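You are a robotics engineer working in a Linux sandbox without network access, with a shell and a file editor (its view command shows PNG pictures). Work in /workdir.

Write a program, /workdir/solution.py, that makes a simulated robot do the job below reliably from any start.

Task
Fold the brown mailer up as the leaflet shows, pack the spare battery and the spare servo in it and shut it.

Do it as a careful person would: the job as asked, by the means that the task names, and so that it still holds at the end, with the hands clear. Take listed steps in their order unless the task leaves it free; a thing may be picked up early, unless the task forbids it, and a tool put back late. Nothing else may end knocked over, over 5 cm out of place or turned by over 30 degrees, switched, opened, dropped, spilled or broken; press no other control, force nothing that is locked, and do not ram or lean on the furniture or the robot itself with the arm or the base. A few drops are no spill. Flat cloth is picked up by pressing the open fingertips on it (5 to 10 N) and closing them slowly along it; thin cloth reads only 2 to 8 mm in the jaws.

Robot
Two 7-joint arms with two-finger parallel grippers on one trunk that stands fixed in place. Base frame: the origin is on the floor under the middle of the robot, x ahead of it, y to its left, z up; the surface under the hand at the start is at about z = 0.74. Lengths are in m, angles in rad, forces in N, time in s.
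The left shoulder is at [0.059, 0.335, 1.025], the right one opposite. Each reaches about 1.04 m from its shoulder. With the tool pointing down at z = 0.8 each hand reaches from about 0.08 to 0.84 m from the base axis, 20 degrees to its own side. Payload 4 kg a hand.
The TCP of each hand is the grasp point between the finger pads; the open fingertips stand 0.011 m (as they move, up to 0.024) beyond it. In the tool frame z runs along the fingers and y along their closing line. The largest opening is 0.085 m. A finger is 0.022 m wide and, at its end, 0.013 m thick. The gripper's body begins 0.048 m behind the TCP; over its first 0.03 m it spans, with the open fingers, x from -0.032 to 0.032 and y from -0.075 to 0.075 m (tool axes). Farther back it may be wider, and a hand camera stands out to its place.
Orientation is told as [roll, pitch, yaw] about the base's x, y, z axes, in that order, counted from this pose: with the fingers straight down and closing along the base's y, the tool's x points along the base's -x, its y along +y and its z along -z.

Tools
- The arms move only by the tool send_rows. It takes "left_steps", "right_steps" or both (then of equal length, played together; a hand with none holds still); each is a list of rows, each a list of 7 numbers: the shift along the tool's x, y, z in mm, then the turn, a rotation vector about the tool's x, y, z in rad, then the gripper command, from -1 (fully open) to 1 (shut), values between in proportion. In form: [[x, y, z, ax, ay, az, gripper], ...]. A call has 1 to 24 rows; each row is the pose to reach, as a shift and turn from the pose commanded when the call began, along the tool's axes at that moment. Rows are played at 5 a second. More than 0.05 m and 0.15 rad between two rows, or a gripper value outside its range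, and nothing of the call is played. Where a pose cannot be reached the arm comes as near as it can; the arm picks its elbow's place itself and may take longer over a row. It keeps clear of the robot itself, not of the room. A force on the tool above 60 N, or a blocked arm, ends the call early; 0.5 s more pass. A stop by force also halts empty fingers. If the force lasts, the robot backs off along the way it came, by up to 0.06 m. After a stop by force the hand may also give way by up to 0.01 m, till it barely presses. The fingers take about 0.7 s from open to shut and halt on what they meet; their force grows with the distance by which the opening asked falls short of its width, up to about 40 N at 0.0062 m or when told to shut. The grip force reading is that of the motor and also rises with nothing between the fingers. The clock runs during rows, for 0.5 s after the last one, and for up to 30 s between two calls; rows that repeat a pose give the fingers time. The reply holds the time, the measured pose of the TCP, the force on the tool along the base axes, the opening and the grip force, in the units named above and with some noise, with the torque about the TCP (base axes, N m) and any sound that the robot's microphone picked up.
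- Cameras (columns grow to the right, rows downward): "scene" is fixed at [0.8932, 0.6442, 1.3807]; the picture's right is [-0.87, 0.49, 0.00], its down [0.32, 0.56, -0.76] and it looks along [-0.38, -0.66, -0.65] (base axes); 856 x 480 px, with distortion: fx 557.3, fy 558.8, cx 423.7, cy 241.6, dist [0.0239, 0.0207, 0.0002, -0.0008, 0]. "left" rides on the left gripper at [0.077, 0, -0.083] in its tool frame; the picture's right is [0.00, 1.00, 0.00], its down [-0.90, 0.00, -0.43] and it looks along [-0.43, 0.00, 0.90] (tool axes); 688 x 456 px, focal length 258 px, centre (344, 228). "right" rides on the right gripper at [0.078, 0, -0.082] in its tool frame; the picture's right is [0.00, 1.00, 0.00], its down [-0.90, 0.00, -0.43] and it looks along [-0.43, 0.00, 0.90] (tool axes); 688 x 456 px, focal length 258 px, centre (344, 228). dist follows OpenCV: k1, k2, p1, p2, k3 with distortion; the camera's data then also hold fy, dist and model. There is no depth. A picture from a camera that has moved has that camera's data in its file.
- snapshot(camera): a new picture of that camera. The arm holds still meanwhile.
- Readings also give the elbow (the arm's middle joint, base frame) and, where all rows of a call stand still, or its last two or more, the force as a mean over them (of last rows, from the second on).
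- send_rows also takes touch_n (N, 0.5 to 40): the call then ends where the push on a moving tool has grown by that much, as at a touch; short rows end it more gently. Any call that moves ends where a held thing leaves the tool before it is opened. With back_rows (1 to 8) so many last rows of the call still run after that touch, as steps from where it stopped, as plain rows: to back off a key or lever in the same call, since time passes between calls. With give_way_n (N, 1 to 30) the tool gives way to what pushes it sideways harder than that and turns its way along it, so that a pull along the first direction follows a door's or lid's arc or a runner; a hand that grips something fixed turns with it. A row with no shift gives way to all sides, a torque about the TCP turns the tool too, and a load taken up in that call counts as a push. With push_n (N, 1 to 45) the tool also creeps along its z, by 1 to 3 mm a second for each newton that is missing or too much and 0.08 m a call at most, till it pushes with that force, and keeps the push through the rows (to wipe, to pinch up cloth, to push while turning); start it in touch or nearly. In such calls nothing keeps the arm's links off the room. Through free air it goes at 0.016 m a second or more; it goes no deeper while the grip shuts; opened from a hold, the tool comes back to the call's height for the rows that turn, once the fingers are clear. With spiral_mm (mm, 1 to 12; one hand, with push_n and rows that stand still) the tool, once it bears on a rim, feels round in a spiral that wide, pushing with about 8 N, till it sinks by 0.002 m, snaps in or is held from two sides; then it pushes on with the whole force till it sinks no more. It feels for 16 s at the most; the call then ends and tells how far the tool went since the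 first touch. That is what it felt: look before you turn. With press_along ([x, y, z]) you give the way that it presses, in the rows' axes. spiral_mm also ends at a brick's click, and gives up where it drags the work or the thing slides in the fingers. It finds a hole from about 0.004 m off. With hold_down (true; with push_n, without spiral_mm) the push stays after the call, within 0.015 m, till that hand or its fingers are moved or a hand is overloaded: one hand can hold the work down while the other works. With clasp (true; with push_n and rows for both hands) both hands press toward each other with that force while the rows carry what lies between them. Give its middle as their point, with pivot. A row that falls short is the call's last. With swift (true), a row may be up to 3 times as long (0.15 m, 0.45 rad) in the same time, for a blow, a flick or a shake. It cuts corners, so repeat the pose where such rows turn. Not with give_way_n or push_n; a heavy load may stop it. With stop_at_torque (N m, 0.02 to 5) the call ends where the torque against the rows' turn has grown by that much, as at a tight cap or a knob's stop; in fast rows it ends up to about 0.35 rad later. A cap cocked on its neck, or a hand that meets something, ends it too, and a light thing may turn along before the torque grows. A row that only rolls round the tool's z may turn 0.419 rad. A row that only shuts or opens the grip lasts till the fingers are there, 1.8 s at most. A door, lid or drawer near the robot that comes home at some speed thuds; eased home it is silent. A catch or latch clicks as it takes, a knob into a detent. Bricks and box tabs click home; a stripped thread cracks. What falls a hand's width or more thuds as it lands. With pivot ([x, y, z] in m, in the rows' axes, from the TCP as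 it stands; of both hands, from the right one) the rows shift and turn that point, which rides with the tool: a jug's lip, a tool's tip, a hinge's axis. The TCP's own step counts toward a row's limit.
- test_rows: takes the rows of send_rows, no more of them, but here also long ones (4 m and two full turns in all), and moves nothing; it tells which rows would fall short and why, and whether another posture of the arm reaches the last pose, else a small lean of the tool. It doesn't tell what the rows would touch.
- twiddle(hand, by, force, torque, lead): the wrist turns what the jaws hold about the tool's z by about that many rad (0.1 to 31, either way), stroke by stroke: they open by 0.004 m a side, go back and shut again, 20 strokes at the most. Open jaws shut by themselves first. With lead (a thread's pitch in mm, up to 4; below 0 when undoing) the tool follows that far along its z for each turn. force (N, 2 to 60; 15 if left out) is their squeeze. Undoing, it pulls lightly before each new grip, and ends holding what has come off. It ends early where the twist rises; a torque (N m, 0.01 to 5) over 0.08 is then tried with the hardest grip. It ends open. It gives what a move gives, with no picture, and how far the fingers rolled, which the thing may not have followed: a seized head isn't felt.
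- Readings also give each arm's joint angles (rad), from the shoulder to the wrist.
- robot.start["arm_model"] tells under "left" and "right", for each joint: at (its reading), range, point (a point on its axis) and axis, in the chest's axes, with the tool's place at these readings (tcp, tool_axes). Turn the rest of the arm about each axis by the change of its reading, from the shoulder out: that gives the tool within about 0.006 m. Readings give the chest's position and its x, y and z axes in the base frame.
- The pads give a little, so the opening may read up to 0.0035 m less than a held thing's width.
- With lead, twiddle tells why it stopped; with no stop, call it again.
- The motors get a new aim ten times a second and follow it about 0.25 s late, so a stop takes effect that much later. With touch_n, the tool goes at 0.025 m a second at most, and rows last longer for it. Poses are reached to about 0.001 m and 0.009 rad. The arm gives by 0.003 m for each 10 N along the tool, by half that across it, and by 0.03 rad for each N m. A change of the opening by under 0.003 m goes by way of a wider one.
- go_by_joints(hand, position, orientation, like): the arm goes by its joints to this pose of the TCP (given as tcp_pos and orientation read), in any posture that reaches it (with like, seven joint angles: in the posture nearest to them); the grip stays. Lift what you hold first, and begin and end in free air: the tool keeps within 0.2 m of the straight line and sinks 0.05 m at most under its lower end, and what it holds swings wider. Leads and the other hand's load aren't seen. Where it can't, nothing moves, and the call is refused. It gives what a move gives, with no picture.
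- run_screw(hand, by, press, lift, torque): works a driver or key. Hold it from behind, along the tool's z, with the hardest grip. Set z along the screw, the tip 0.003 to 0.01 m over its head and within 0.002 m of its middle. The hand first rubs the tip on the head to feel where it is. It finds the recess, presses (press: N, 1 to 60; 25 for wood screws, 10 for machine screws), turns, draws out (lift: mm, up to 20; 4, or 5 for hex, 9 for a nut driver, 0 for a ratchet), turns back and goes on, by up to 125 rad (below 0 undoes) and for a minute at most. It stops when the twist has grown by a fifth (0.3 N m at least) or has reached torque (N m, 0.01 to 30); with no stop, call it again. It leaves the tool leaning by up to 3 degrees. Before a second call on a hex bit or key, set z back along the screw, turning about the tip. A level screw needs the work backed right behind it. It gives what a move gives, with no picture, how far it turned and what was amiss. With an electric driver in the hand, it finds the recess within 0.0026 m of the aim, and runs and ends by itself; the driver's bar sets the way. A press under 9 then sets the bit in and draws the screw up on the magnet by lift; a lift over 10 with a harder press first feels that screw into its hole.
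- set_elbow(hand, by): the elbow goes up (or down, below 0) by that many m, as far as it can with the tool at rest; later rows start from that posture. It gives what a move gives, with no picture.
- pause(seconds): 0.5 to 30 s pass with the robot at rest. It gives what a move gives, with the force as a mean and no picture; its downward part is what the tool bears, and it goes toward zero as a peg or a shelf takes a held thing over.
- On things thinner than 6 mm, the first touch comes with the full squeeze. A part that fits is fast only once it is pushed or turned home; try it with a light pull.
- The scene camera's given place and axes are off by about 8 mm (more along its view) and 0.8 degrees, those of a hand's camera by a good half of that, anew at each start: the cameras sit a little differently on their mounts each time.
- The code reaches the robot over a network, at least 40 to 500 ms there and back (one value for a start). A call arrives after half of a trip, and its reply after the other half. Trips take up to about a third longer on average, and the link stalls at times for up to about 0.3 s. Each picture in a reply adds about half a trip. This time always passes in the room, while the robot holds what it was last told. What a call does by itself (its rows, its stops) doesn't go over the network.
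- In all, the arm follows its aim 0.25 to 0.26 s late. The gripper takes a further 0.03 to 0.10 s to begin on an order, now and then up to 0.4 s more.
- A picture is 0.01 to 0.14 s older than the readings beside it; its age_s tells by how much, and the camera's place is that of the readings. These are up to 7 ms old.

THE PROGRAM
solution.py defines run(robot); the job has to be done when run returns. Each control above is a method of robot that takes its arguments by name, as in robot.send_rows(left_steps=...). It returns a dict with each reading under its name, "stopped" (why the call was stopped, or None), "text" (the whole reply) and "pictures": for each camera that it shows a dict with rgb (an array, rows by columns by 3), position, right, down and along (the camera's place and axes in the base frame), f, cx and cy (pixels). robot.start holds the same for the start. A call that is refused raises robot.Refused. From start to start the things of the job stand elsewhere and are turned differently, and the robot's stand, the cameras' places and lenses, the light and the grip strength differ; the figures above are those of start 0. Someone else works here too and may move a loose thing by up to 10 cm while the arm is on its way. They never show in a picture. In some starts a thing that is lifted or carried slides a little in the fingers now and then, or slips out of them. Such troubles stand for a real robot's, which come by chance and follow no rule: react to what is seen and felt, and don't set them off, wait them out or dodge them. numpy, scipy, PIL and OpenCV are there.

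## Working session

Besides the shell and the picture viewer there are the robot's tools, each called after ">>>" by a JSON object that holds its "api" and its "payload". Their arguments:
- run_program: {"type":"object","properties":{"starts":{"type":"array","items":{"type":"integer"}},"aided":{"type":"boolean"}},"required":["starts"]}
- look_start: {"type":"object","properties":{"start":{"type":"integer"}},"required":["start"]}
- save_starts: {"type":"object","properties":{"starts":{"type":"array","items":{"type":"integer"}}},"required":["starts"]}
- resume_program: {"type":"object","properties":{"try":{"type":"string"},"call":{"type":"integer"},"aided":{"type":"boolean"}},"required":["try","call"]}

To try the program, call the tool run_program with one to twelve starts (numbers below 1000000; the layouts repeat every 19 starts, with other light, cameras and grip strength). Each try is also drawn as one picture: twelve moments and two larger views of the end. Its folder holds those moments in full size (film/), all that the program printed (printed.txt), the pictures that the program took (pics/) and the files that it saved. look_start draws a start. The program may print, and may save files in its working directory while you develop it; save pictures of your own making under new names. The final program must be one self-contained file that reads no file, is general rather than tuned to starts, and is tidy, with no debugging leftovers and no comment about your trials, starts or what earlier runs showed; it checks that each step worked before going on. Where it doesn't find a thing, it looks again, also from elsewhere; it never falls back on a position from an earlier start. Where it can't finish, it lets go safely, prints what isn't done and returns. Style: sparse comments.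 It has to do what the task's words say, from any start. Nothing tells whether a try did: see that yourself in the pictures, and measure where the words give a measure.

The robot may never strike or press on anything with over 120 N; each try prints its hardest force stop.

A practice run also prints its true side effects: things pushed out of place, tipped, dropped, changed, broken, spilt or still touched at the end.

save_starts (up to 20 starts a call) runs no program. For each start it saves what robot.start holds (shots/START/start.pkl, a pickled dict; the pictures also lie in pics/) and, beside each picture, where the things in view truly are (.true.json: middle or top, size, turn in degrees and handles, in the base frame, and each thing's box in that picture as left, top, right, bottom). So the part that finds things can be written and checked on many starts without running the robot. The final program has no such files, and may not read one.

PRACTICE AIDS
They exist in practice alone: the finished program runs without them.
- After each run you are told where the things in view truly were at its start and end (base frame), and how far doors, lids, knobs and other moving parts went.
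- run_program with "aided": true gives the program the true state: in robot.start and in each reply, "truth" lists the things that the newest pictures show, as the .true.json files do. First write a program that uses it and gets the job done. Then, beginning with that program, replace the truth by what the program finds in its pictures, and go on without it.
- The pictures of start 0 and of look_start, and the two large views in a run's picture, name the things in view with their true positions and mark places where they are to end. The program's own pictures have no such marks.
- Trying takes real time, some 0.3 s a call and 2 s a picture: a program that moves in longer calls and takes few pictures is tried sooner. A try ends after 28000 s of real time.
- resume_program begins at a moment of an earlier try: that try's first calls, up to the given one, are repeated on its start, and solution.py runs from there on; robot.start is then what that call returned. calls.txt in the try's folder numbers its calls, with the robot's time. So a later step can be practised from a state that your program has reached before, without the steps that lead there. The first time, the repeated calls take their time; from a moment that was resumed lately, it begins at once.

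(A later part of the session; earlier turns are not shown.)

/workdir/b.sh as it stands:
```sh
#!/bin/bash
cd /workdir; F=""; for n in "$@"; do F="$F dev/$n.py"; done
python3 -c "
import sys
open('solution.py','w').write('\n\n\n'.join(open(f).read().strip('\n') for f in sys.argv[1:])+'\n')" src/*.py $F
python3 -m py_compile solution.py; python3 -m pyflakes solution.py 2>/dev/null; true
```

```bash
cd /workdir && cat src/h_job.py
```

```text
class Job(Bench):
    # Pairs of opposite edges to clasp: on the flat blank, and once its back stands.
    CLASPS = [[((117, 68), (-117, 68)), ((28, 236), (28, -98.5))], [((189, 24), (-189, 24))]]
    # Spots beside the blank that the fingers need.
    FLAT_ROOM = [(-140, 68, 0), (140, 68, 0), (0, 265, 0), (0, -125, 0)]
    SIDE_ROOM = [(s * x, y, 0) for s in SIDES for x, y in ((225, -26), (215, 0), (215, 24), (150, 75), (150, -75))]

    def lay_out(self):
        self.survey()
        self.places = self.table.work_places(self.arms)

    def sight(self, s, item):
        """Looks at the item from near by, and aslant if glare hides it. Returns a grasp and the item's offset."""
        spot, heading, looks = self.items[item], 180 - s * 80, []
        near = bool(self.angles) and norm(spot - self.frame.to_base((0, 50, 0))) < 240
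        for turn, aside in (0, -45), (180, 45), (0, 45):
            hovers = [put(spot + (200 if near else 110) * Z + aside * hand(a)[:, 0], hand(a), 70)
                      for a in heading + turn + s * V(0, 50, -50, 100)]
            self.arms.reach({s: min(hovers, key=self.table.crowding), -s: self.arms.rest(-s)},
                            self.z + (230 if self.angles else 35))
            looks.append(find_grip(self.view(s), item, spot))
            score, grip, offset = max(looks, key=lambda look: look[0])
            if not .1 < score < .58:
                break
        check(score > .38, f'the {item} has moved')
        self.items[item] = grip.to_base((0, offset, 12))
        ways = sorted([(grip, offset), (grip.moved(0, 0, 180), -offset)],
                      key=lambda way: abs(wrap(way[0].yaw - 90 - heading)))
        cramped = any(0 < norm(p - self.items[item]) < 72 for p in self.items.values())
        gap = ITEMS[item].width + (11 if cramped else 22)
        grasps = [(way.pose(opened(put((0, 0, 5.5), hand(-90, lean, -8)), gap)), offset)
                  for lean in (0, 12, -12) for way, offset in ways]
        costs = [max(self.table.crowding(pose), 1) + near * max(8 - self.room_at(pose), 0) for pose, _ in grasps]
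        return grasps[np.argmin(costs)]

    def pick(self, s, item, pose):
        self.arms.reach({s: withdrawn(pose, 120)})
        self.holding[s] = pose[2]
        check(not self.arms.play({s: [withdrawn(pose, 22)]}), f'the hand met something over the {item}')
        check(not self.arms.play({s: [pose]}, step=5, touch_n=5), f'a finger came down on the {item}')
        self.arms.play({s: [opened(pose, gap) for gap in (ITEMS[item].width + 6, ITEMS[item].width, 0, 0)]})
        check(self.arms.gap(s) > 10, f'the {item} was not gripped')
        self.carried = s, item, self.arms.aim[s]
        self.arms.play({s: [withdrawn(self.arms.aim[s], d) for d in (5, 25)]})

    def put_down(self, s, item, pose):
        """Lowers the held item till it rests, opens a little and draws back."""
        self.arms.play({s: [shifted(pose, 0, 0, 14)]})
        self.carried = None
        check(self.arms.gap(s) > 10, f'the {item} slipped out')
        self.holding[s] = gap = self.arms.gap(s) + 10
        self.arms.play({s: [shifted(pose, 0, 0, -1)]}, step=3, touch_n=4)
        self.arms.play({s: [withdrawn(opened(self.arms.aim[s], gap), d) for d in (0, 0, 0, 6, 20, 75)]})
        del self.holding[s]

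    def set_down(self, s, item, pose):
        self.arms.reach({s: shifted(pose, 0, 0, 25)}, self.z + (254 if self.angles else 60))
        self.put_down(s, item, pose)

    def clear_way(self, taken):
        """Sets aside an item that lies in the area taken, if there is one."""
        room = self.table.distance(~taken)
        for item, spot in sorted(self.items.items(), key=lambda entry: -abs(entry[1][1])):
            if self.table.at(room, spot) < 38:
                others = [p for other, p in self.items.items() if other != item]
                s, place = self.table.parking(taken, spot, others, self.arms)
                pose, _ = self.sight(s, item)
                if self.table.at(room, place) < self.table.at(room, self.items[item]) + 12:
                    continue
                self.pick(s, item, pose)
                turns = [rot(Z, a) for a in (0, 45, -45, 90, -90, 135, -135, 180)]
                poses = [(place + R @ (pose[0] - self.items[item]), R @ pose[1], 0) for R in turns]
                self.set_down(s, item, min(poses, key=self.table.crowding))
                return True
        return False

    def herd(self, stage):
        """Clears the way and slides the blank, stroke by stroke, to the place for this stage."""
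        goal, filling = self.places[stage], BLANK.filling({}, 8)
        near_half = np.vstack([filling[filling[:, 1] < 100], self.SIDE_ROOM])
        outline = near_half if stage else np.vstack([filling, self.FLAT_ROOM])
        for _ in range(9):
            self.find_items(self.overview())
            route = self.table.route(self.frame, goal, outline)
            later = [] if stage else self.table.route(goal, self.places[1], near_half)
            taken = self.table.mask([f.to_base(outline) for f in route] + [f.to_base(near_half) for f in later])
            if self.clear_way(self.table.grown(taken, 6)):
                continue
            if self.frame.apart(goal) >= 8:
                route, clasp = max((self.clasp(route, ends) for ends in self.CLASPS[stage]), key=lambda c: len(c[0]))
                self.slide(route, clasp, 80 + 70 * stage)
            if self.frame.apart(goal) < 8:
                return
        raise Failed('the mailer did not get to its place')

    def clasp(self, route, ends):
        """As much of the route as the hands can follow at these two edges, and their poses there."""
        right, left = sorted((V(*end, 0) for end in ends), key=lambda end: self.frame.to_base(end)[1])
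        spot, out = {RIGHT: right, LEFT: left}, {s: s * unit(right - left) for s in SIDES}

        def within_reach(frame):
            tips = {s: frame.to_base(spot[s] + 11 * out[s] + 24 * Z) for s in SIDES}
            return (frame.R @ out[LEFT])[1] > cosd(58) and all(
                250 < self.arms.stretch(s, tip) < 715 and tip[0] > 190 for s, tip in tips.items())

        route = list(itertools.takewhile(within_reach, route))

        def pose(s, play, z):
            middle = route[len(route) // 2]
            ahead = middle.R.T @ (middle.to_base(spot[s]) - self.arms.shoulder[s])
            return put(spot[s] + (11 + play) * out[s] + z * Z, hand(bearing(out[s] * np.sign(out[s] @ ahead))))

        return route, pose

    def slide(self, route, clasp, top):
        """Takes the blank between two fingertips and moves it along the route."""
        check(len(route) > 1, 'the mailer is out of reach')
        self.arrive({s: clasp(s, 9, 45) for s in SIDES}, top)
        close = (7, 15), (7, 4), (7, 0), (3, -.5), (0, -.5), (-2, -.5), (-2, -.5)
        stopped = self.arms.play({s: [self.frame.pose(clasp(s, *key)) for key in close]
                                  + [f.pose(clasp(s, *close[-1])) for f in route[1:] + route[-1:]] for s in SIDES})
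        check(not stopped, f'the hands were stopped while sliding the mailer ({stopped})')
        self.frame, leave = route[-1], ((0, 0), (4, 1), (6, 10), (6, 90))
        self.arms.play({s: [self.frame.pose(clasp(s, *key)) for key in leave] for s in SIDES})
        self.look()

    def pry(self, s, hinge, out, length, R, overlap, limit):
        """Lifts a flat flap by friction on its cut edge, so that it stays a little bent."""
        def pose(a, inset, z):
            return put(V(*hinge, z) + (length - inset) * swung(out, a) + 11 * out, R)

        self.reach({s: pose(0, -5, 14)})
        push = (-5, 4), (-5, .5), (-2, 0), (0, -1), (3, -2), (.7 * overlap, -3), (overlap, -3.5), (overlap, -3.5)
        self.move(s, [pose(0, *key) for key in push])
        self.move(s, [pose(a, overlap, min(a, 30) / 10 - 3.5) for a in (2, 4, 6, *sweep(9, limit, 4), limit)])
        away = pose(limit - 5, -10, 0)
        self.move(s, [pose(limit, overlap / 2, 0), pose(limit, -2, 0), away, shifted(away, *20 * out + 25 * Z)])

    def first_hand(self):
        return LEFT if self.places[0].origin[1] < 0 else RIGHT

    def raise_front(self):
        s, R = self.first_hand(), hand(90)

        def pose(a):
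            return under(V(s * 36, -46.5, 1.5), -Y, a, 52, R)

        self.doubt = {'front': (0, 100)} if self.angles else {}
        if self.frame.apart(self.places[0]) > 20:
            self.herd(0)
        self.hold_flat(-s, (-s * 28, 28), hand(135, -20, 26, s), 35, (0, -5), put((-s * 28, -125, 70), R), 120)
        self.look(unsure=self.doubt)
        self.doubt = {'front': (0, 100)}
        if self.angle('front')[0] < 14:
            self.pry(s, (-s * 28, -46.5), -Y, 52, R, 9, 55)
            self.look(unsure={'front': (0, 46)})
            check(self.angles['front'] > 12, 'the front wall did not lift')
        path = [pose(a) for a in (*sweep(self.angles['front'], 150, 10), 150)]
        self.move(s, [shifted(path[0], 0, y, z) for y, z in ((-22, 10), (-20, 0), (-8, 0))] + path)
        self.arms.wait(8)
        self.move(s, [pose(a) for a in (140, 128, 116, *sweep(104, 70, 6))])
        self.arms.lift(s)
        self.let_go()
        self.angles.update({'front': 86, ('front ear', RIGHT): -10, ('front ear', LEFT): -10})
        self.look(unsure={'front': (0, 110)})
        check(self.angles['front'] > 76, 'the front wall did not stay up')

    def raise_back(self):
        s, self.doubt = -self.first_hand(), {'back': (0, 100), 'tuck': (0, 80)}
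        back, tuck = self.angle('back', 'tuck')
        if back > 50:
            return
        if back < 15 and self.frame.apart(self.places[0]) > 25:
            self.herd(0)
        if back < 15 and tuck < 35:
            self.bend_tuck(s)
        ready = shifted(back_grip(s, back, 56), 0, 11, 60)
        self.hold_flat(-s, (-s * 160, 0), hand(90, 28, 0, -s), 30, (0, 0), ready, 140)
        self.look()
        self.holding[s] = 56
        close = (11, 56), (6, 42), (2, 28), (0, 14), (0, 0), (0, 0), (0, 0)
        self.move(s, [shifted(back_grip(s, back, gap), 0, y, 0) for y, gap in close])
        self.move(s, [back_grip(s, a) for a in sweep(back + 4, 137, 6)])
        self.arms.wait(6)
        self.move(s, [back_grip(s, a) for a in sweep(130, 80, 8)] + [back_grip(s, 80, gap) for gap in (20, 40, 60, 60)]
                  + [shifted(back_grip(s, 80, 60), 0, 0, 60)])
        del self.holding[s]
        self.let_go()
        self.angles.update(back=78, lid=1, tuck=6)
        self.overview({'back': (0, 100)})
        check(self.angles['back'] > 50, 'the back wall did not stay up')

    def bend_tuck(self, s):
        """Stands the tuck up, to give the fingers something to take the back by."""
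        R, hinge, ready = hand(-90, -5, 0, -s), V(s * 15, 189.1, 1.5), put((s * 30, 260, 120), hand(-90))
        self.reach({s: shifted(ready, s * 30, -5, 40)}, 150)
        self.hold_flat(-s, (-s * 25, 155), hand(-62, 15, -30, -s), 30, (0, 4), ready, 150)
        self.look()
        if self.angle('tuck')[0] < 14:
            self.pry(s, hinge[:2], Y, 47, hand(-90), 9, 48)
            self.look(unsure={'tuck': (0, 46)})
            check(self.angles['tuck'] > 10, 'the tuck did not lift')
        up = [under(hinge, Y, a, 47, R) for a in (*sweep(self.angles['tuck'], 105, 9), 105)]
        down = [under(hinge, Y, a, 47, R) for a in sweep(95, 45, 10)]
        self.move(s, [shifted(up[0], 0, y, z) for y, z in ((14, 10), (12, 0), (5, 0))] + up)
        self.move(s, down + [shifted(down[-1], 0, 10, z) for z in (10, 60)])
        self.look(unsure={'tuck': (0, 80)})
        self.let_go(by=100)
        check(self.angles['tuck'] > 32, 'the tuck did not stay up')

    def fold_ear(self, s, end):
        wall = 'back' if end > 0 else 'front'
        ear = wall + ' ear', s
        self.doubt = {'back': (45, 95), ear: (-30, 120)}
        self.hold_front(-s, ear_view(s), self.places[1])

        def pose(a):
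            return ear_pose(s, end, self.angles[wall], a)

        start = np.clip(self.angle(ear)[0], -25, 40)
        behind = shifted(pose(start), 0, end * 8, 0)
        self.reach({s: shifted(behind, s * 45, 0, 45)})
        self.move(s, [shifted(behind, s * 25, 0, 5), behind] + [pose(a) for a in (*sweep(start, 160, 12), 160)])
        self.arms.wait(5)
        self.move(s, [pose(a) for a in sweep(150, 80, 8)]
                  + [shifted(pose(75), s * x, 0, z) for x, z in ((10, 0), (45, 40), (55, 70))])
        self.angles[ear] = 90
        self.look(unsure=self.doubt)
        check(self.angles[ear] > 70, f'the {NAME[s]} {ear[0]} did not stay in')

    def roll_side(self, s):
        outer, ears = ('outer', s), {(wall + ' ear', s): (40, 120) for wall in ('front', 'back')}
        self.doubt = {'back': (45, 95), outer: (0, 96), ('inner', s): (0, 100)}
        self.hold_front(-s, ear_view(s), self.places[1])
        if self.angle(outer)[0] < 30:
            self.look(unsure=ears)
            for end, a in zip((-1, 1), self.angle(*ears)):
                if a < 83:
                    self.fold_ear(s, end)
            self.raise_side(s)
        if self.angles[outer] < 80 or self.angles['top', s] < 30:
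            self.iron(s)
        if self.angles['back'] < 78:
            self.hold_back(-s)
        self.lock(s)

    def raise_side(self, s):
        outer, top, inner = ('outer', s), ('top', s), ('inner', s)
        self.doubt = {'back': (45, 95), outer: (0, 96), inner: (0, 100)}
        self.angles[top] = 0
        self.arms.bear(-s, 22)
        if self.angle(inner)[0] < 16:
            self.arrive({s: put((s * 205, -26, 80), hand(180, 0, 0, s))})
            self.pry(s, (s * 133, -26), s * X, 55.3, hand(180, 0, 0, s), 8, 61)
            self.look(unsure={inner: (0, 50)})
            check(self.angles[inner] > 12, f'the {NAME[s]} side did not lift')
        o, i = self.angle(outer, inner)
        keys = [(o, 0, i, 15, 15), (o + 3, 4, i + 15, 17, 17), (o + 22, 7, i + 17, 18, 20), (60, 7, i + 17, 17, 16),
                (93, 10, i + 17, 15, 12), (92, 15, 95, 14, 12)]
        path = [side_pose(s, *key) for key in keyed(keys, 7)]
        self.reach({s: shifted(path[0], s * 15, 0, 30)})
        self.move(s, [shifted(path[0], s * x, 0, 0) for x in (15, 5)] + path)
        self.arms.wait(1)
        leave = (0, 12), (5, 26), (15, 42), (35, 58), (65, 66), (95, 60)
        self.move(s, [shifted(path[-1], s * x, 0, z) for x, z in leave])
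        self.angles[top] = 3
        self.look(unsure={outer: (10, 70), inner: (20, 90)})
        check(self.angles[outer] > 30, f'the {NAME[s]} side did not stay up')

    def iron(self, s):
        """Creases the top strip, which is too narrow to fold along with the inner wall."""
        o, t, i = self.angle(('outer', s), ('top', s), ('inner', s))
        path = [side_pose(s, *key) for key in keyed([(o, t, i, 45, 30), (90, t + 3, i + 3, 45, 30)], 8)]
        keys = (10, 30, 5), (20, 30, 12), (35, 28, 18), (55, 20, 22), (75, 8, 26), (92, 0, 30)
        self.reach({s: shifted(path[0], s * 15, 0, 0)})
        self.move(s, path + [iron_pose(s, *key) for key in keys for _ in range(3)])
        self.arms.wait(6)
        leave = (0, 2), (4, 10), (12, 22), (20, 40), (20, 55)
        self.move(s, [shifted(iron_pose(s, 90, 0, 0), s * x, 0, z) for x, z in leave])
        self.angles['top', s] = 52
        self.look(unsure={'back': (45, 95)})

    def hold_back(self, s):
        """Holds the back wall upright by its ear, so that the other ear lies wholly inside the side wall."""
        self.let_go(s)
        self.arrive({s: ear_grip(s, self.angles['back'], 28, 50)})
        back = self.angles['back']
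        self.holding[s] = 26
        self.move(s, [ear_grip(s, back, gap) for gap in (28, 28, 0, 0)])
        self.move(s, [shifted(ear_grip(s, a, 0), 0, 0, -3) for a in (*sweep(back, 88, 5), 88)])
        self.angles['back'] = 88
        self.look(unsure={'back': (45, 95)})
        check(self.angles['back'] > 80, 'the back wall did not come upright')

    def lock(self, s):
        """Swings the inner wall down between the open fingers and drags its tab into the slot."""
        outer, top, inner = ('outer', s), ('top', s), ('inner', s)
        keys = [(45, 44, 32, 44), (70, 44, 27, 44), (91, 45, 18, 40), (91, 37, 10, 38), (91, 30, 4, 32),
                (91, 26, 0, 24), (91, 27, 0, 20), (91, 28, 0, 16), (91, 29, 0, 12), (91, 31, 0, 8), (91, 31, 0, 4)]
        path = [straddle(s, *key) for key in keyed(keys[2 * (self.angles[outer] > 80):], 7)]
        self.reach({s: shifted(path[0], s * 10, 0, 55)})
        self.holding[s], self.arms.heard = 30, ''
        self.move(s, [shifted(path[0], s * x, 0, z) for x, z in ((5, 25), (3, 10))] + path)
        for height in 25, 19, 13, 7, 1:
            if 'click' not in self.arms.heard:
                self.move(s, [straddle(s, 91, height, 0, 4)])
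        self.let_go(s)
        self.angles.update({outer: 90, top: 85, inner: 94})
        self.look(unsure={outer: (20, 96), inner: (50, 110)})
        if self.angles[outer] > 80:
            seat = put((s * 74, 0, 61), hand(270, 0, -10, s))
            self.move(s, [shifted(seat, 0, 0, z) for z in (25, 12, 3, 0)])
            self.arms.bear(s, 35)
            self.arms.lift(s)
        else:
            self.angles[top] = 52
        self.let_go()
        check('click' in self.arms.heard, f'the tab of the {NAME[s]} side did not click home')
        self.angles.update({outer: 90, top: 90, inner: 90})

    def settle(self):
        """Takes the box to the place where both hands can get at its lid."""
        if self.frame.apart(self.places[2]) > 25:
            self.hold_front(LEFT, put((170, -40, 130), hand(0, 10)), self.places[2])
            self.let_go()

    def pack(self, item):
        self.settle()
        if not self.peer_in(item):
            self.find_items(self.overview())
        if item in self.packed:
            return
        s = self.nearer_hand(self.items[item])
        grasp, offset = self.sight(s, item)
        if self.room_at(grasp) < 4 and not self.in_box(item):
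            away = self.frame.moved(*80 * unit((self.frame.origin - self.items[item])[:2]))
            self.hold_front(-s, put((s * 230, -40, 200), hand(90)), away)
            self.let_go()
            grasp, offset = self.sight(s, item)
        check(self.room_at(grasp) > 0, f'there is no room to grip the {item}')
        self.pick(s, item, grasp)
        x, y, _ = self.frame.from_base(self.items[item])
        slot = -np.sign(sum(self.packed.values()) or s)
        pose = put((slot * 27, 8 - offset, 12.5), hand(-90, -slot * 12, -8))
        above = withdrawn(pose, 70)
        if y > 40:
            x = np.copysign(max(abs(x), 200), x)
            self.arms.reach({s: (self.frame.to_base((x, y, above[0][2])), *self.arms.aim[s][1:])})
        self.reach({s: shifted(above, np.clip(x, -200, 200) - above[0][0], -10, 0)})
        check(self.arms.gap(s) > 10, f'the {item} slipped out')
        self.look(-s)
        self.items[item] = self.frame.to_base((slot * 27, 8, 15))
        self.reach({s: above})
        self.put_down(s, item, self.frame.pose(pose))
        self.peer_in(item)
        check(item in self.packed, f'the {item} does not lie well in the box')

    def in_box(self, item):
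        return (abs(self.frame.from_base(self.items[item])[:2]) < (78, 50)).all()

    def peer_in(self, item):
        """Whether the item is in the box. It counts as packed if it leaves room for the wings and the tuck."""
        if not self.in_box(item):
            return False
        s = min(SIDES, key=lambda s: norm(self.arms.aim[s][0] - self.frame.origin))
        self.arms.reach({s: self.frame.pose(put((-s * 55, -15, 175), hand(0, 0, 0, s))), -s: self.arms.rest(-s)})
        view = self.view(s)
        self.locate([view], {})
        points = find_packed(view, item, self.frame)
        if len(points) < 100:
            return False
        self.items[item] = self.frame.to_base(points.mean(0))
        if abs(points[:, 0]).max() < 60 and points[:, 1].min() > -32:
            self.packed[item] = points[:, 0].mean()
        return True

    def fold_wing(self, s):
        self.doubt = {('wing', s): (0, 120)}
        self.settle()
        self.hold_rim(-s, shifted(wing_pose(s, *self.angle('back', 'lid'), 0), s * 60, 10, 20))
        back, lid = self.angle('back', 'lid')
        start, inward = wing_pose(s, back, lid, 0), lid_axes(back, lid)[2]
        keys = [(back, lid, 0), (back + 1, 8, 12), (back + 1, 12, 40), (back + 1, 9, 75), (back, 4, 100),
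                (back, 0, 130), (back, 0, 163)]
        self.move(s, [shifted(start, s * 60, 10, 0)] + [shifted(start, *s * x * X - 10 * inward) for x in (30, 0)]
                  + [wing_pose(s, *key) for key in keyed(keys, 8)])
        self.arms.wait(6)
        path = [wing_pose(s, back, 0, a) for a in (152, 140, 128, 116, 108, 101, 95, 89, 83, 77, 70)]
        self.move(s, path + [shifted(path[-1], s * 50, 0, 20)])
        self.angles['wing', s] = 95
        self.reach({s: put((s * 100, -110, 200), hand(180, 0, 0, s), 85)})
        self.look(unsure=self.doubt)
        check(self.angles['wing', s] > 84, f'the {NAME[s]} wing did not stay in')

    def fold_tuck(self):
        self.doubt = {'tuck': (0, 90)}
        self.settle()
        self.hold_rim(LEFT, tuck_grip(*self.angle('back', 'lid', 'tuck'), 40, 90))
        back, lid, tuck = self.angle('back', 'lid', 'tuck')

        def grip(a, gap=0, away=0):
            return tuck_grip(back, lid, a, gap, away)

        self.holding[RIGHT] = 40
        self.move(RIGHT, [grip(tuck, 40, 55)] + [grip(tuck, gap) for gap in (40, 20, 0, 0)]
                  + [grip(a) for a in sweep(tuck, 100, 7)])
        self.arms.wait(3)
        self.move(RIGHT, [grip(a) for a in sweep(93, 62, 7)] + [grip(55, gap) for gap in (16, 32, 32)]
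                  + [grip(55, 32, 90)])
        del self.holding[RIGHT]
        self.angles['tuck'] = 53
        self.inspect(RIGHT, unsure=self.doubt)
        check(self.angles['tuck'] > 35, 'the tuck did not stay bent')

    def shut_lid(self):
        """Tips the lid with the rear finger while the front one bends the tuck in past the front wall."""
        self.doubt = {'lid': (0, 100), 'tuck': (30, 100)}
        self.settle()
        self.hold_rim(LEFT, put((130, 0, 260), hand(180, 20), 80))
        back, lid = self.angle('back', 'lid')
        keys = [(back + lid, 15, 0, 80), (115, 20, -6, 80)] if back + lid < 115 else [(back + lid, 25, -14, 80)]
        keys += [(145, 25, -14, 80), (145, 25, -13, 56)]
        keys += [corner_key(*key) for key in ((144, 75), (143, 95), (143, 133), (143, 133), (151, 133), (158, 118))]
        keys += [(158, 25, 15, 48), (170, 28, 5, 52), (184, 30, 0, 56)]
        path = [corner_pose(back, *key) for pair in zip(keys, keys[1:]) for key in keyed(pair, 6)]
        self.reach({RIGHT: shifted(path[0], 0, 8, 70)})
        self.move(RIGHT, [shifted(path[0], 0, 8, 0)] + path)
        self.arms.wait(8)
        self.move(RIGHT, [shifted(path[-1], 0, 0, z) for z in (3, 6, 9, 12, 16, 24, 40, 80)])
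        self.angles.update(front=86, back=90, lid=91, tuck=88)
        self.check_lid()

    def square_up(self):
        """Pushes the back and the front wall upright, as the tuck's spring spreads them."""
        for end in 1, -1:
            path = [against(V(26, end * 46.5, 1.5), end * Y, a, 52, 14, hand(180, 20)) for a in sweep(76, 97, 3)]
            above = shifted(path[0], 0, end * 5, 100)
            self.hold_rim(LEFT, above)
            self.move(RIGHT, [shifted(above, 0, 0, -70)] + path + path[::-1] + [above])
        self.angles.update(front=90, back=90)
        self.check_lid()

    def check_lid(self):
        self.let_go()
        self.arms.wait(3)
        self.inspect(*SIDES, unsure={'lid': (0, 102)})
        check(sum(self.angle('back', 'lid')) > 168, 'the lid did not stay shut')

    def release(self):
        """Puts back what is being carried and frees both hands."""
        for s in SIDES:
            self.arms.sync(s)
        carried, self.carried = self.carried, None
        if carried and self.arms.gap(carried[0]) > 10:
            self.set_down(*carried)
        for s in SIDES:
            self.holding.setdefault(s, None)
        self.let_go()
        self.rise(230)

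    def stages(self):
        return [('finding the things', self.lay_out),
                ('raising the front wall', self.raise_front),
                ('raising the back wall', self.raise_back),
                ('moving the mailer back', self.herd, 1),
                *[(f'folding the {NAME[s]} {wall} ear', self.fold_ear, s, end)
                  for s in SIDES for wall, end in (('front', -1), ('back', 1))],
                *[(f'rolling the {NAME[s]} side', self.roll_side, s) for s in (LEFT, RIGHT)],
                *[(f'packing the {item}', self.pack, item) for item in ITEMS],
                ('folding the left wing', self.fold_wing, LEFT),
                ('folding the tuck', self.fold_tuck),
                ('folding the right wing', self.fold_wing, RIGHT),
                ('shutting the lid', self.shut_lid),
                ('squaring the box', self.square_up)]

    def attempt(self, name, stage, *args):
        """Runs a stage; after a mishap it lets go, finds the mailer again and tries anew."""
        self.doubt = {}
        for tries in range(6):
            try:
                if tries:
                    self.release()
                if tries and self.table:
                    self.overview(self.doubt)
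                for s in SIDES:
                    if s not in self.holding and self.arms.flipped(s):
                        self.arms.unwind(s)
                stage(*args)
                return True
            except (Failed, ValueError, cv2.error, self.arms.robot.Refused) as trouble:
                print(f'{name}: {trouble}')
        return False


def run(robot):
    job = Job(robot)
    stages = job.stages()
    while stages and job.attempt(*stages[0]):
        stages.pop(0)
    if stages:
        job.attempt('letting go', job.release)
        print('Not done: ' + ', '.join(stage[0] for stage in stages))
    else:
        print('The mailer is folded, packed and shut.')
```

```bash
cd /workdir && ./b.sh && cp solution.py tmp/final_077.py && tail -5 solution.py
```

```text
    if stages:
        job.attempt('letting go', job.release)
        print('Not done: ' + ', '.join(stage[0] for stage in stages))
    else:
        print('The mailer is folded, packed and shut.')
```

>>> {"api": "run_program", "payload": {"starts": [304,305,306,307,308,309,310,311,312,313], "aided": false}}

```text
start 304: the program ran to its end; ended at 960 s after 439 calls; force stops 0; side effects: none; picture: runs/077_start304/film.png
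truly, at the start (base frame, m): brown mailer middle [0.591, 0.149, 0.741], turned -142.0 degrees; spare battery middle [0.586, -0.105, 0.748], turned 123.0 degrees; brown mailer inside top [0.593, 0.146, 0.743], turned -142.0 degrees; spare servo middle [0.492, -0.068, 0.749], turned 160.0 degrees; brown mailer right lid wing middle [0.611, -0.017, 0.741], turned to 0.0 degrees (shut 90.0, open 0.0); brown mailer right back ear middle [0.559, 0.035, 0.741], turned to 0.0 degrees (shut 90.0, open 0.0); brown mailer right inner wall middle [0.461, 0.05, 0.741], turned to -0.0 degrees (shut 90.0, open 0.0); brown mailer right wall top middle [0.484, 0.067, 0.741], turned to -0.0 degrees (shut 90.0, open 0.0); brown mailer right outer wall middle [0.508, 0.085, 0.741], turned to -0.0 degrees (shut 90.0, open 0.0); brown mailer tuck flap middle [0.72, -0.019, 0.741], turned to -0.0 degrees (shut 90.0, open 0.0); brown mailer front wall middle [0.547, 0.207, 0.741], turned to 0.0 degrees (shut 90.0, open 0.0); brown mailer lid middle [0.679, 0.035, 0.741], turned to -0.0 degrees (shut 90.0, open 0.0); brown mailer right front ear middle [0.472, 0.148, 0.741], turned to -0.0 degrees (shut 90.0, open 0.0); brown mailer back wall middle [0.636, 0.091, 0.741], turned to -0.0 degrees (shut 90.0, open 0.0); brown mailer left front ear middle [0.623, 0.264, 0.741], turned to -0.0 degrees (shut 90.0, open 0.0); red plug middle [0.446, -0.38, 0.746], turned -45.0 degrees
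truly, at the end (base frame, m): brown mailer middle [0.467, 0.018, 0.741], turned -89.0 degrees; brown mailer left wall top middle [0.465, 0.093, 0.794], turned to 94.0 degrees (shut 90.0, open 0.0); brown mailer right wall top middle [0.468, -0.057, 0.794], turned to 93.8 degrees (shut 90.0, open 0.0); brown mailer left outer wall middle [0.465, 0.097, 0.768], turned to 89.5 degrees (shut 90.0, open 0.0); brown mailer left lid wing middle [0.467, 0.083, 0.774], turned to 96.8 degrees (shut 90.0, open 0.0); brown mailer left inner wall middle [0.466, 0.089, 0.768], turned to 85.2 degrees (shut 90.0, open 0.0); brown mailer right outer wall middle [0.468, -0.06, 0.768], turned to 89.5 degrees (shut 90.0, open 0.0); brown mailer right lid wing middle [0.469, -0.047, 0.774], turned to 95.7 degrees (shut 90.0, open 0.0); brown mailer right inner wall middle [0.468, -0.053, 0.768], turned to 85.4 degrees (shut 90.0, open 0.0); brown mailer lid middle [0.467, 0.018, 0.793], turned to 91.0 degrees (shut 90.0, open 0.0); brown mailer front wall middle [0.42, 0.017, 0.768], turned to 89.0 degrees (shut 90.0, open 0.0); brown mailer back wall middle [0.512, 0.019, 0.768], turned to 91.4 degrees (shut 90.0, open 0.0); red plug middle [0.446, -0.38, 0.746], turned -45.0 degrees; yellow plug middle [0.489, -0.42, 0.746], turned -45.0 degrees; blue plug middle [0.531, -0.463, 0.746], turned -45.0 degrees
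truly, parts that move: brown mailer right lid wing turns from 90 (shut) to 0 (open) degrees: 0 at the start, 0 to 162.2 on the way, 95.7 at the end; brown mailer right back ear turns from 90 (shut) to 0 (open) degrees: 0 at the start, 0 to 153.4 on the way, 89.4 at the end; brown mailer right inner wall turns from 90 (shut) to 0 (open) degrees: -0 at the start, -0 to 110.9 on the way, 85.4 at the end; brown mailer right wall top turns from 90 (shut) to 0 (open) degrees: -0 at the start, -0 to 98 on the way, 93.8 at the end; brown mailer right outer wall turns from 90 (shut) to 0 (open) degrees: -0 at the start, -0.2 to 90.6 on the way, 89.5 at the end; brown mailer tuck flap turns from 90 (shut) to 0 (open) degrees: -0 at the start, -33 to 105 on the way, 88.5 at the end; brown mailer front wall turns from 90 (shut) to 0 (open) degrees: 0 at the start, 0 to 144.5 on the way, 89 at the end; brown mailer lid turns from 90 (shut) to 0 (open) degrees: -0 at the start, -3.6 to 91.5 on the way, 91 at the end
packing the battery: the battery was not gripped
The mailer is folded, packed and shut.

start 305: the program ran to its end; ended at 932 s after 417 calls; force stops 0; side effects: none; picture: runs/077_start305/film.png
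truly, at the start (base frame, m): brown mailer middle [0.347, 0.021, 0.741], turned -122.0 degrees; spare battery middle [0.392, -0.21, 0.748], turned -49.0 degrees; brown mailer inside top [0.35, 0.019, 0.743], turned -122.0 degrees; spare servo middle [0.307, -0.291, 0.749], turned -175.0 degrees; brown mailer left back ear middle [0.458, 0.064, 0.741], turned to 0.0 degrees (shut 90.0, open 0.0); brown mailer left lid wing middle [0.515, 0.017, 0.741], turned to 0.0 degrees (shut 90.0, open 0.0); brown mailer left inner wall middle [0.434, 0.16, 0.741], turned to -0.0 degrees (shut 90.0, open 0.0); brown mailer left wall top middle [0.419, 0.136, 0.741], turned to -0.0 degrees (shut 90.0, open 0.0); mailer leaflet middle [0.739, -0.023, 0.873], turned -87.0 degrees; brown mailer left outer wall middle [0.403, 0.11, 0.741], turned to -0.0 degrees (shut 90.0, open 0.0); brown mailer lid middle [0.469, -0.056, 0.741], turned to -0.0 degrees (shut 90.0, open 0.0); brown mailer back wall middle [0.409, -0.018, 0.741], turned to -0.0 degrees (shut 90.0, open 0.0); red plug middle [0.584, -0.453, 0.746], turned 0.0 degrees; brown mailer tuck flap middle [0.526, -0.092, 0.741], turned to -0.0 degrees (shut 90.0, open 0.0); brown mailer left front ear middle [0.337, 0.14, 0.741], turned to -0.0 degrees (shut 90.0, open 0.0); yellow plug middle [0.643, -0.451, 0.746], turned 0.0 degrees
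truly, at the end (base frame, m): brown mailer middle [0.455, 0.018, 0.741], turned -90.0 degrees; brown mailer left wall top middle [0.456, 0.093, 0.794], turned to 94.0 degrees (shut 90.0, open 0.0); brown mailer right wall top middle [0.455, -0.057, 0.794], turned to 93.9 degrees (shut 90.0, open 0.0); brown mailer left outer wall middle [0.456, 0.097, 0.768], turned to 89.5 degrees (shut 90.0, open 0.0); brown mailer right outer wall middle [0.455, -0.06, 0.768], turned to 89.5 degrees (shut 90.0, open 0.0); brown mailer left lid wing middle [0.457, 0.083, 0.774], turned to 96.6 degrees (shut 90.0, open 0.0); brown mailer left inner wall middle [0.456, 0.09, 0.768], turned to 85.2 degrees (shut 90.0, open 0.0); brown mailer right lid wing middle [0.456, -0.047, 0.774], turned to 96.3 degrees (shut 90.0, open 0.0); brown mailer right inner wall middle [0.455, -0.053, 0.768], turned to 85.3 degrees (shut 90.0, open 0.0); brown mailer lid middle [0.455, 0.018, 0.793], turned to 90.9 degrees (shut 90.0, open 0.0); brown mailer front wall middle [0.408, 0.019, 0.768], turned to 89.0 degrees (shut 90.0, open 0.0); brown mailer tuck flap middle [0.411, 0.019, 0.768], turned to 88.6 degrees (shut 90.0, open 0.0); brown mailer back wall middle [0.501, 0.018, 0.768], turned to 91.4 degrees (shut 90.0, open 0.0); plug-in relay middle [0.348, 0.468, 0.755], turned -97.0 degrees; push-on knob middle [0.278, 0.467, 0.748], turned -94.0 degrees; mailer leaflet middle [0.739, -0.023, 0.873], turned -87.0 degrees
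truly, parts that move: brown mailer left back ear turns from 90 (shut) to 0 (open) degrees: 0 at the start, 0 to 158.3 on the way, 89.4 at the end; brown mailer left lid wing turns from 90 (shut) to 0 (open) degrees: 0 at the start, 0 to 163.3 on the way, 96.6 at the end; brown mailer left inner wall turns from 90 (shut) to 0 (open) degrees: -0 at the start, -0 to 110.1 on the way, 85.2 at the end; brown mailer left wall top turns from 90 (shut) to 0 (open) degrees: -0 at the start, -0 to 94.8 on the way, 94 at the end; brown mailer left outer wall turns from 90 (shut) to 0 (open) degrees: -0 at the start, -0.2 to 90.7 on the way, 89.5 at the end; brown mailer lid turns from 90 (shut) to 0 (open) degrees: -0 at the start, -3.6 to 91.5 on the way, 90.9 at the end; brown mailer back wall turns from 90 (shut) to 0 (open) degrees: -0 at the start, -0 to 133.6 on the way, 91.4 at the end; brown mailer tuck flap turns from 90 (shut) to 0 (open) degrees: -0 at the start, -33.4 to 103.9 on the way, 88.6 at the end
packing the servo: the servo slipped out
The mailer is folded, packed and shut.

start 306: the program ran to its end; ended at 991 s after 420 calls; force stops 0; side effects: none; picture: runs/077_start306/film.png
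truly, at the start (base frame, m): brown mailer middle [0.291, 0.025, 0.741], turned -73.0 degrees; spare battery middle [0.325, -0.21, 0.748], turned -3.0 degrees; brown mailer inside top [0.295, 0.026, 0.743], turned -73.0 degrees; spare servo middle [0.483, -0.144, 0.749], turned -50.0 degrees; mailer leaflet middle [0.705, 0.079, 0.873], turned -75.0 degrees; brown mailer tuck flap middle [0.495, 0.085, 0.741], turned to -0.0 degrees (shut 90.0, open 0.0); brown mailer lid middle [0.43, 0.066, 0.741], turned to -0.0 degrees (shut 90.0, open 0.0); brown mailer right lid wing middle [0.454, -0.017, 0.741], turned to 0.0 degrees (shut 90.0, open 0.0); brown mailer left lid wing middle [0.406, 0.148, 0.741], turned to 0.0 degrees (shut 90.0, open 0.0); brown mailer back wall middle [0.362, 0.045, 0.741], turned to -0.0 degrees (shut 90.0, open 0.0); red plug middle [0.584, -0.403, 0.746], turned 0.0 degrees; brown mailer right inner wall middle [0.338, -0.132, 0.741], turned to -0.0 degrees (shut 90.0, open 0.0); brown mailer right back ear middle [0.387, -0.046, 0.741], turned to 0.0 degrees (shut 90.0, open 0.0); brown mailer left back ear middle [0.333, 0.136, 0.741], turned to 0.0 degrees (shut 90.0, open 0.0); brown mailer right wall top middle [0.33, -0.105, 0.741], turned to -0.0 degrees (shut 90.0, open 0.0); yellow plug middle [0.643, -0.401, 0.746], turned 0.0 degrees
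truly, at the end (base frame, m): brown mailer middle [0.458, 0.018, 0.741], turned -92.0 degrees; brown mailer left wall top middle [0.461, 0.093, 0.794], turned to 94.0 degrees (shut 90.0, open 0.0); brown mailer right wall top middle [0.456, -0.057, 0.794], turned to 94.0 degrees (shut 90.0, open 0.0); brown mailer left outer wall middle [0.461, 0.096, 0.768], turned to 89.5 degrees (shut 90.0, open 0.0); brown mailer right outer wall middle [0.456, -0.061, 0.768], turned to 89.5 degrees (shut 90.0, open 0.0); brown mailer left lid wing middle [0.461, 0.082, 0.774], turned to 97.5 degrees (shut 90.0, open 0.0); brown mailer left inner wall middle [0.46, 0.089, 0.768], turned to 85.2 degrees (shut 90.0, open 0.0); brown mailer right lid wing middle [0.457, -0.048, 0.774], turned to 95.1 degrees (shut 90.0, open 0.0); brown mailer right inner wall middle [0.456, -0.054, 0.768], turned to 85.3 degrees (shut 90.0, open 0.0); brown mailer lid middle [0.459, 0.018, 0.793], turned to 91.0 degrees (shut 90.0, open 0.0); brown mailer front wall middle [0.411, 0.019, 0.768], turned to 89.0 degrees (shut 90.0, open 0.0); brown mailer tuck flap middle [0.414, 0.019, 0.768], turned to 88.5 degrees (shut 90.0, open 0.0); brown mailer back wall middle [0.504, 0.016, 0.768], turned to 91.4 degrees (shut 90.0, open 0.0); mailer leaflet middle [0.705, 0.079, 0.873], turned -75.0 degrees; plug-in relay middle [0.348, 0.517, 0.755], turned -97.0 degrees; red plug middle [0.584, -0.403, 0.746], turned 0.0 degrees
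truly, parts that move: brown mailer tuck flap turns from 90 (shut) to 0 (open) degrees: -0 at the start, -33.5 to 102.9 on the way, 88.5 at the end; brown mailer lid turns from 90 (shut) to 0 (open) degrees: -0 at the start, -2.5 to 91.5 on the way, 91 at the end; brown mailer right lid wing turns from 90 (shut) to 0 (open) degrees: 0 at the start, 0 to 162.1 on the way, 95.1 at the end; brown mailer left lid wing turns from 90 (shut) to 0 (open) degrees: 0 at the start, 0 to 165.3 on the way, 97.5 at the end; brown mailer back wall turns from 90 (shut) to 0 (open) degrees: -0 at the start, -0 to 133.9 on the way, 91.4 at the end; brown mailer right inner wall turns from 90 (shut) to 0 (open) degrees: -0 at the start, -0 to 110 on the way, 85.3 at the end; brown mailer right back ear turns from 90 (shut) to 0 (open) degrees: 0 at the start, 0 to 155.1 on the way, 89.4 at the end; brown mailer left back ear turns from 90 (shut) to 0 (open) degrees: 0 at the start, -0.3 to 159.1 on the way, 89.4 at the end
The mailer is folded, packed and shut.

start 307: the program ran to its end; ended at 1029 s after 469 calls; force stops 0; side effects: none; picture: runs/077_start307/film.png
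truly, at the start (base frame, m): brown mailer middle [0.369, 0.219, 0.741], turned -114.0 degrees; spare battery middle [0.471, 0.016, 0.748], turned -103.0 degrees; brown mailer inside top [0.372, 0.218, 0.743], turned -114.0 degrees; spare servo middle [0.285, -0.054, 0.749], turned -134.0 degrees; brown mailer left inner wall middle [0.435, 0.369, 0.741], turned to -0.0 degrees (shut 90.0, open 0.0); brown mailer right lid wing middle [0.466, 0.082, 0.741], turned to 0.0 degrees (shut 90.0, open 0.0); brown mailer left wall top middle [0.424, 0.342, 0.741], turned to -0.0 degrees (shut 90.0, open 0.0); brown mailer left outer wall middle [0.411, 0.315, 0.741], turned to -0.0 degrees (shut 90.0, open 0.0); brown mailer right back ear middle [0.395, 0.104, 0.741], turned to 0.0 degrees (shut 90.0, open 0.0); brown mailer left back ear middle [0.473, 0.277, 0.741], turned to 0.0 degrees (shut 90.0, open 0.0); mailer leaflet middle [0.675, 0.263, 0.873], turned -71.0 degrees; brown mailer left front ear middle [0.342, 0.335, 0.741], turned to -0.0 degrees (shut 90.0, open 0.0); brown mailer right inner wall middle [0.302, 0.07, 0.741], turned to -0.0 degrees (shut 90.0, open 0.0); brown mailer right wall top middle [0.314, 0.096, 0.741], turned to -0.0 degrees (shut 90.0, open 0.0); brown mailer tuck flap middle [0.562, 0.133, 0.741], turned to -0.0 degrees (shut 90.0, open 0.0); brown mailer left lid wing middle [0.536, 0.239, 0.741], turned to 0.0 degrees (shut 90.0, open 0.0)
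truly, at the end (base frame, m): brown mailer left wall top middle [0.454, 0.096, 0.794], turned to 94.0 degrees (shut 90.0, open 0.0); brown mailer right wall top middle [0.456, -0.054, 0.794], turned to 93.9 degrees (shut 90.0, open 0.0); brown mailer left outer wall middle [0.454, 0.099, 0.768], turned to 89.5 degrees (shut 90.0, open 0.0); brown mailer left lid wing middle [0.455, 0.086, 0.774], turned to 96.3 degrees (shut 90.0, open 0.0); brown mailer left inner wall middle [0.454, 0.092, 0.768], turned to 85.3 degrees (shut 90.0, open 0.0); brown mailer right outer wall middle [0.456, -0.058, 0.768], turned to 89.5 degrees (shut 90.0, open 0.0); brown mailer right lid wing middle [0.457, -0.044, 0.774], turned to 97.3 degrees (shut 90.0, open 0.0); brown mailer right inner wall middle [0.456, -0.051, 0.768], turned to 85.3 degrees (shut 90.0, open 0.0); brown mailer lid middle [0.455, 0.021, 0.793], turned to 90.9 degrees (shut 90.0, open 0.0); brown mailer front wall middle [0.408, 0.02, 0.768], turned to 89.0 degrees (shut 90.0, open 0.0); brown mailer back wall middle [0.501, 0.021, 0.768], turned to 91.4 degrees (shut 90.0, open 0.0); mailer leaflet middle [0.675, 0.263, 0.873], turned -71.0 degrees; red plug middle [0.584, -0.303, 0.746], turned 0.0 degrees; yellow plug middle [0.643, -0.301, 0.746], turned 0.0 degrees; blue plug middle [0.703, -0.301, 0.746], turned 0.0 degrees
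truly, parts that move: brown mailer left inner wall turns from 90 (shut) to 0 (open) degrees: -0 at the start, -0 to 110.8 on the way, 85.3 at the end; brown mailer right lid wing turns from 90 (shut) to 0 (open) degrees: 0 at the start, 0 to 165.3 on the way, 97.3 at the end; brown mailer left wall top turns from 90 (shut) to 0 (open) degrees: -0 at the start, -0 to 94.3 on the way, 94 at the end; brown mailer left outer wall turns from 90 (shut) to 0 (open) degrees: -0 at the start, -0.2 to 90.7 on the way, 89.5 at the end; brown mailer right back ear turns from 90 (shut) to 0 (open) degrees: 0 at the start, 0 to 154 on the way, 89.4 at the end; brown mailer left back ear turns from 90 (shut) to 0 (open) degrees: 0 at the start, 0 to 158.7 on the way, 89.4 at the end; brown mailer left front ear turns from 90 (shut) to 0 (open) degrees: -0 at the start, -24.1 to 165.5 on the way, 89.4 at the end; brown mailer right inner wall turns from 90 (shut) to 0 (open) degrees: -0 at the start, -0 to 109.3 on the way, 85.3 at the end
raising the front wall: the servo was not gripped
raising the front wall: the servo was not gripped
The mailer is folded, packed and shut.

start 308: the program ran to its end; ended at 921 s after 432 calls; force stops 0; side effects: none; picture: runs/077_start308/film.png
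truly, at the start (base frame, m): brown mailer middle [0.303, 0.11, 0.741], turned -65.0 degrees; spare battery middle [0.462, -0.087, 0.748], turned -65.0 degrees; brown mailer inside top [0.306, 0.111, 0.743], turned -65.0 degrees; spare servo middle [0.471, -0.178, 0.749], turned -15.0 degrees; brown mailer tuck flap middle [0.494, 0.2, 0.741], turned to -0.0 degrees (shut 90.0, open 0.0); brown mailer left lid wing middle [0.397, 0.249, 0.741], turned to 0.0 degrees (shut 90.0, open 0.0); brown mailer lid middle [0.433, 0.171, 0.741], turned to -0.0 degrees (shut 90.0, open 0.0); brown mailer right lid wing middle [0.47, 0.094, 0.741], turned to 0.0 degrees (shut 90.0, open 0.0); brown mailer back wall middle [0.369, 0.141, 0.741], turned to -0.0 degrees (shut 90.0, open 0.0); brown mailer left back ear middle [0.327, 0.226, 0.741], turned to 0.0 degrees (shut 90.0, open 0.0); red plug middle [0.584, -0.303, 0.746], turned 0.0 degrees; mailer leaflet middle [0.736, 0.174, 0.873], turned -79.0 degrees; yellow plug middle [0.643, -0.301, 0.746], turned 0.0 degrees; brown mailer right back ear middle [0.408, 0.055, 0.741], turned to 0.0 degrees (shut 90.0, open 0.0); brown mailer right inner wall middle [0.373, -0.038, 0.741], turned to -0.0 degrees (shut 90.0, open 0.0); brown mailer left outer wall middle [0.258, 0.205, 0.741], turned to -0.0 degrees (shut 90.0, open 0.0)
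truly, at the end (base frame, m): brown mailer middle [0.454, 0.018, 0.741], turned -89.0 degrees; brown mailer left wall top middle [0.452, 0.093, 0.794], turned to 94.0 degrees (shut 90.0, open 0.0); brown mailer right wall top middle [0.456, -0.057, 0.794], turned to 93.9 degrees (shut 90.0, open 0.0); brown mailer left outer wall middle [0.452, 0.096, 0.768], turned to 89.5 degrees (shut 90.0, open 0.0); brown mailer right outer wall middle [0.456, -0.061, 0.768], turned to 89.5 degrees (shut 90.0, open 0.0); brown mailer left lid wing middle [0.453, 0.083, 0.774], turned to 95.6 degrees (shut 90.0, open 0.0); brown mailer left inner wall middle [0.452, 0.089, 0.768], turned to 85.2 degrees (shut 90.0, open 0.0); brown mailer right lid wing middle [0.457, -0.048, 0.774], turned to 94.9 degrees (shut 90.0, open 0.0); brown mailer right inner wall middle [0.456, -0.054, 0.768], turned to 85.3 degrees (shut 90.0, open 0.0); brown mailer lid middle [0.454, 0.018, 0.793], turned to 91.0 degrees (shut 90.0, open 0.0); brown mailer front wall middle [0.407, 0.017, 0.768], turned to 89.0 degrees (shut 90.0, open 0.0); brown mailer back wall middle [0.5, 0.019, 0.768], turned to 91.4 degrees (shut 90.0, open 0.0); red plug middle [0.584, -0.303, 0.746], turned 0.0 degrees; yellow plug middle [0.643, -0.301, 0.746], turned 0.0 degrees; mailer leaflet middle [0.736, 0.174, 0.873], turned -79.0 degrees; blue plug middle [0.703, -0.301, 0.746], turned 0.0 degrees
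truly, parts that move: brown mailer tuck flap turns from 90 (shut) to 0 (open) degrees: -0 at the start, -33.1 to 103.5 on the way, 88.5 at the end; brown mailer left lid wing turns from 90 (shut) to 0 (open) degrees: 0 at the start, 0 to 162.2 on the way, 95.6 at the end; brown mailer lid turns from 90 (shut) to 0 (open) degrees: -0 at the start, -2.5 to 91.5 on the way, 91 at the end; brown mailer right lid wing turns from 90 (shut) to 0 (open) degrees: 0 at the start, 0 to 161.1 on the way, 94.9 at the end; brown mailer back wall turns from 90 (shut) to 0 (open) degrees: -0 at the start, -0 to 133.7 on the way, 91.4 at the end; brown mailer left back ear turns from 90 (shut) to 0 (open) degrees: 0 at the start, -0.1 to 158.8 on the way, 89.4 at the end; brown mailer right back ear turns from 90 (shut) to 0 (open) degrees: 0 at the start, 0 to 153.5 on the way, 89.4 at the end; brown mailer right inner wall turns from 90 (shut) to 0 (open) degrees: -0 at the start, -0 to 110.5 on the way, 85.3 at the end
packing the battery: the battery slipped out
The mailer is folded, packed and shut.

start 309: the program ran to its end; ended at 1043 s after 427 calls; force stops 0; side effects: none; picture: runs/077_start309/film.png
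truly, at the start (base frame, m): brown mailer middle [0.46, 0.119, 0.741], turned 46.0 degrees; spare battery middle [0.513, -0.066, 0.748], turned -126.0 degrees; brown mailer inside top [0.457, 0.122, 0.743], turned 46.0 degrees; spare servo middle [0.374, -0.11, 0.749], turned -179.0 degrees; brown mailer right back ear middle [0.475, 0.237, 0.741], turned to 0.0 degrees (shut 90.0, open 0.0); brown mailer right lid wing middle [0.416, 0.281, 0.741], turned to 0.0 degrees (shut 90.0, open 0.0); brown mailer right outer wall middle [0.533, 0.194, 0.741], turned to -0.0 degrees (shut 90.0, open 0.0); brown mailer right wall top middle [0.554, 0.216, 0.741], turned to -0.0 degrees (shut 90.0, open 0.0); brown mailer right inner wall middle [0.574, 0.236, 0.741], turned to -0.0 degrees (shut 90.0, open 0.0); brown mailer back wall middle [0.407, 0.17, 0.741], turned to -0.0 degrees (shut 90.0, open 0.0); brown mailer lid middle [0.356, 0.22, 0.741], turned to -0.0 degrees (shut 90.0, open 0.0); brown mailer right front ear middle [0.577, 0.137, 0.741], turned to -0.0 degrees (shut 90.0, open 0.0); brown mailer tuck flap middle [0.308, 0.267, 0.741], turned to -0.0 degrees (shut 90.0, open 0.0); brown mailer front wall middle [0.512, 0.068, 0.741], turned to 0.0 degrees (shut 90.0, open 0.0); brown mailer left front ear middle [0.445, 0.001, 0.741], turned to -0.0 degrees (shut 90.0, open 0.0); brown mailer left lid wing middle [0.296, 0.158, 0.741], turned to 0.0 degrees (shut 90.0, open 0.0)
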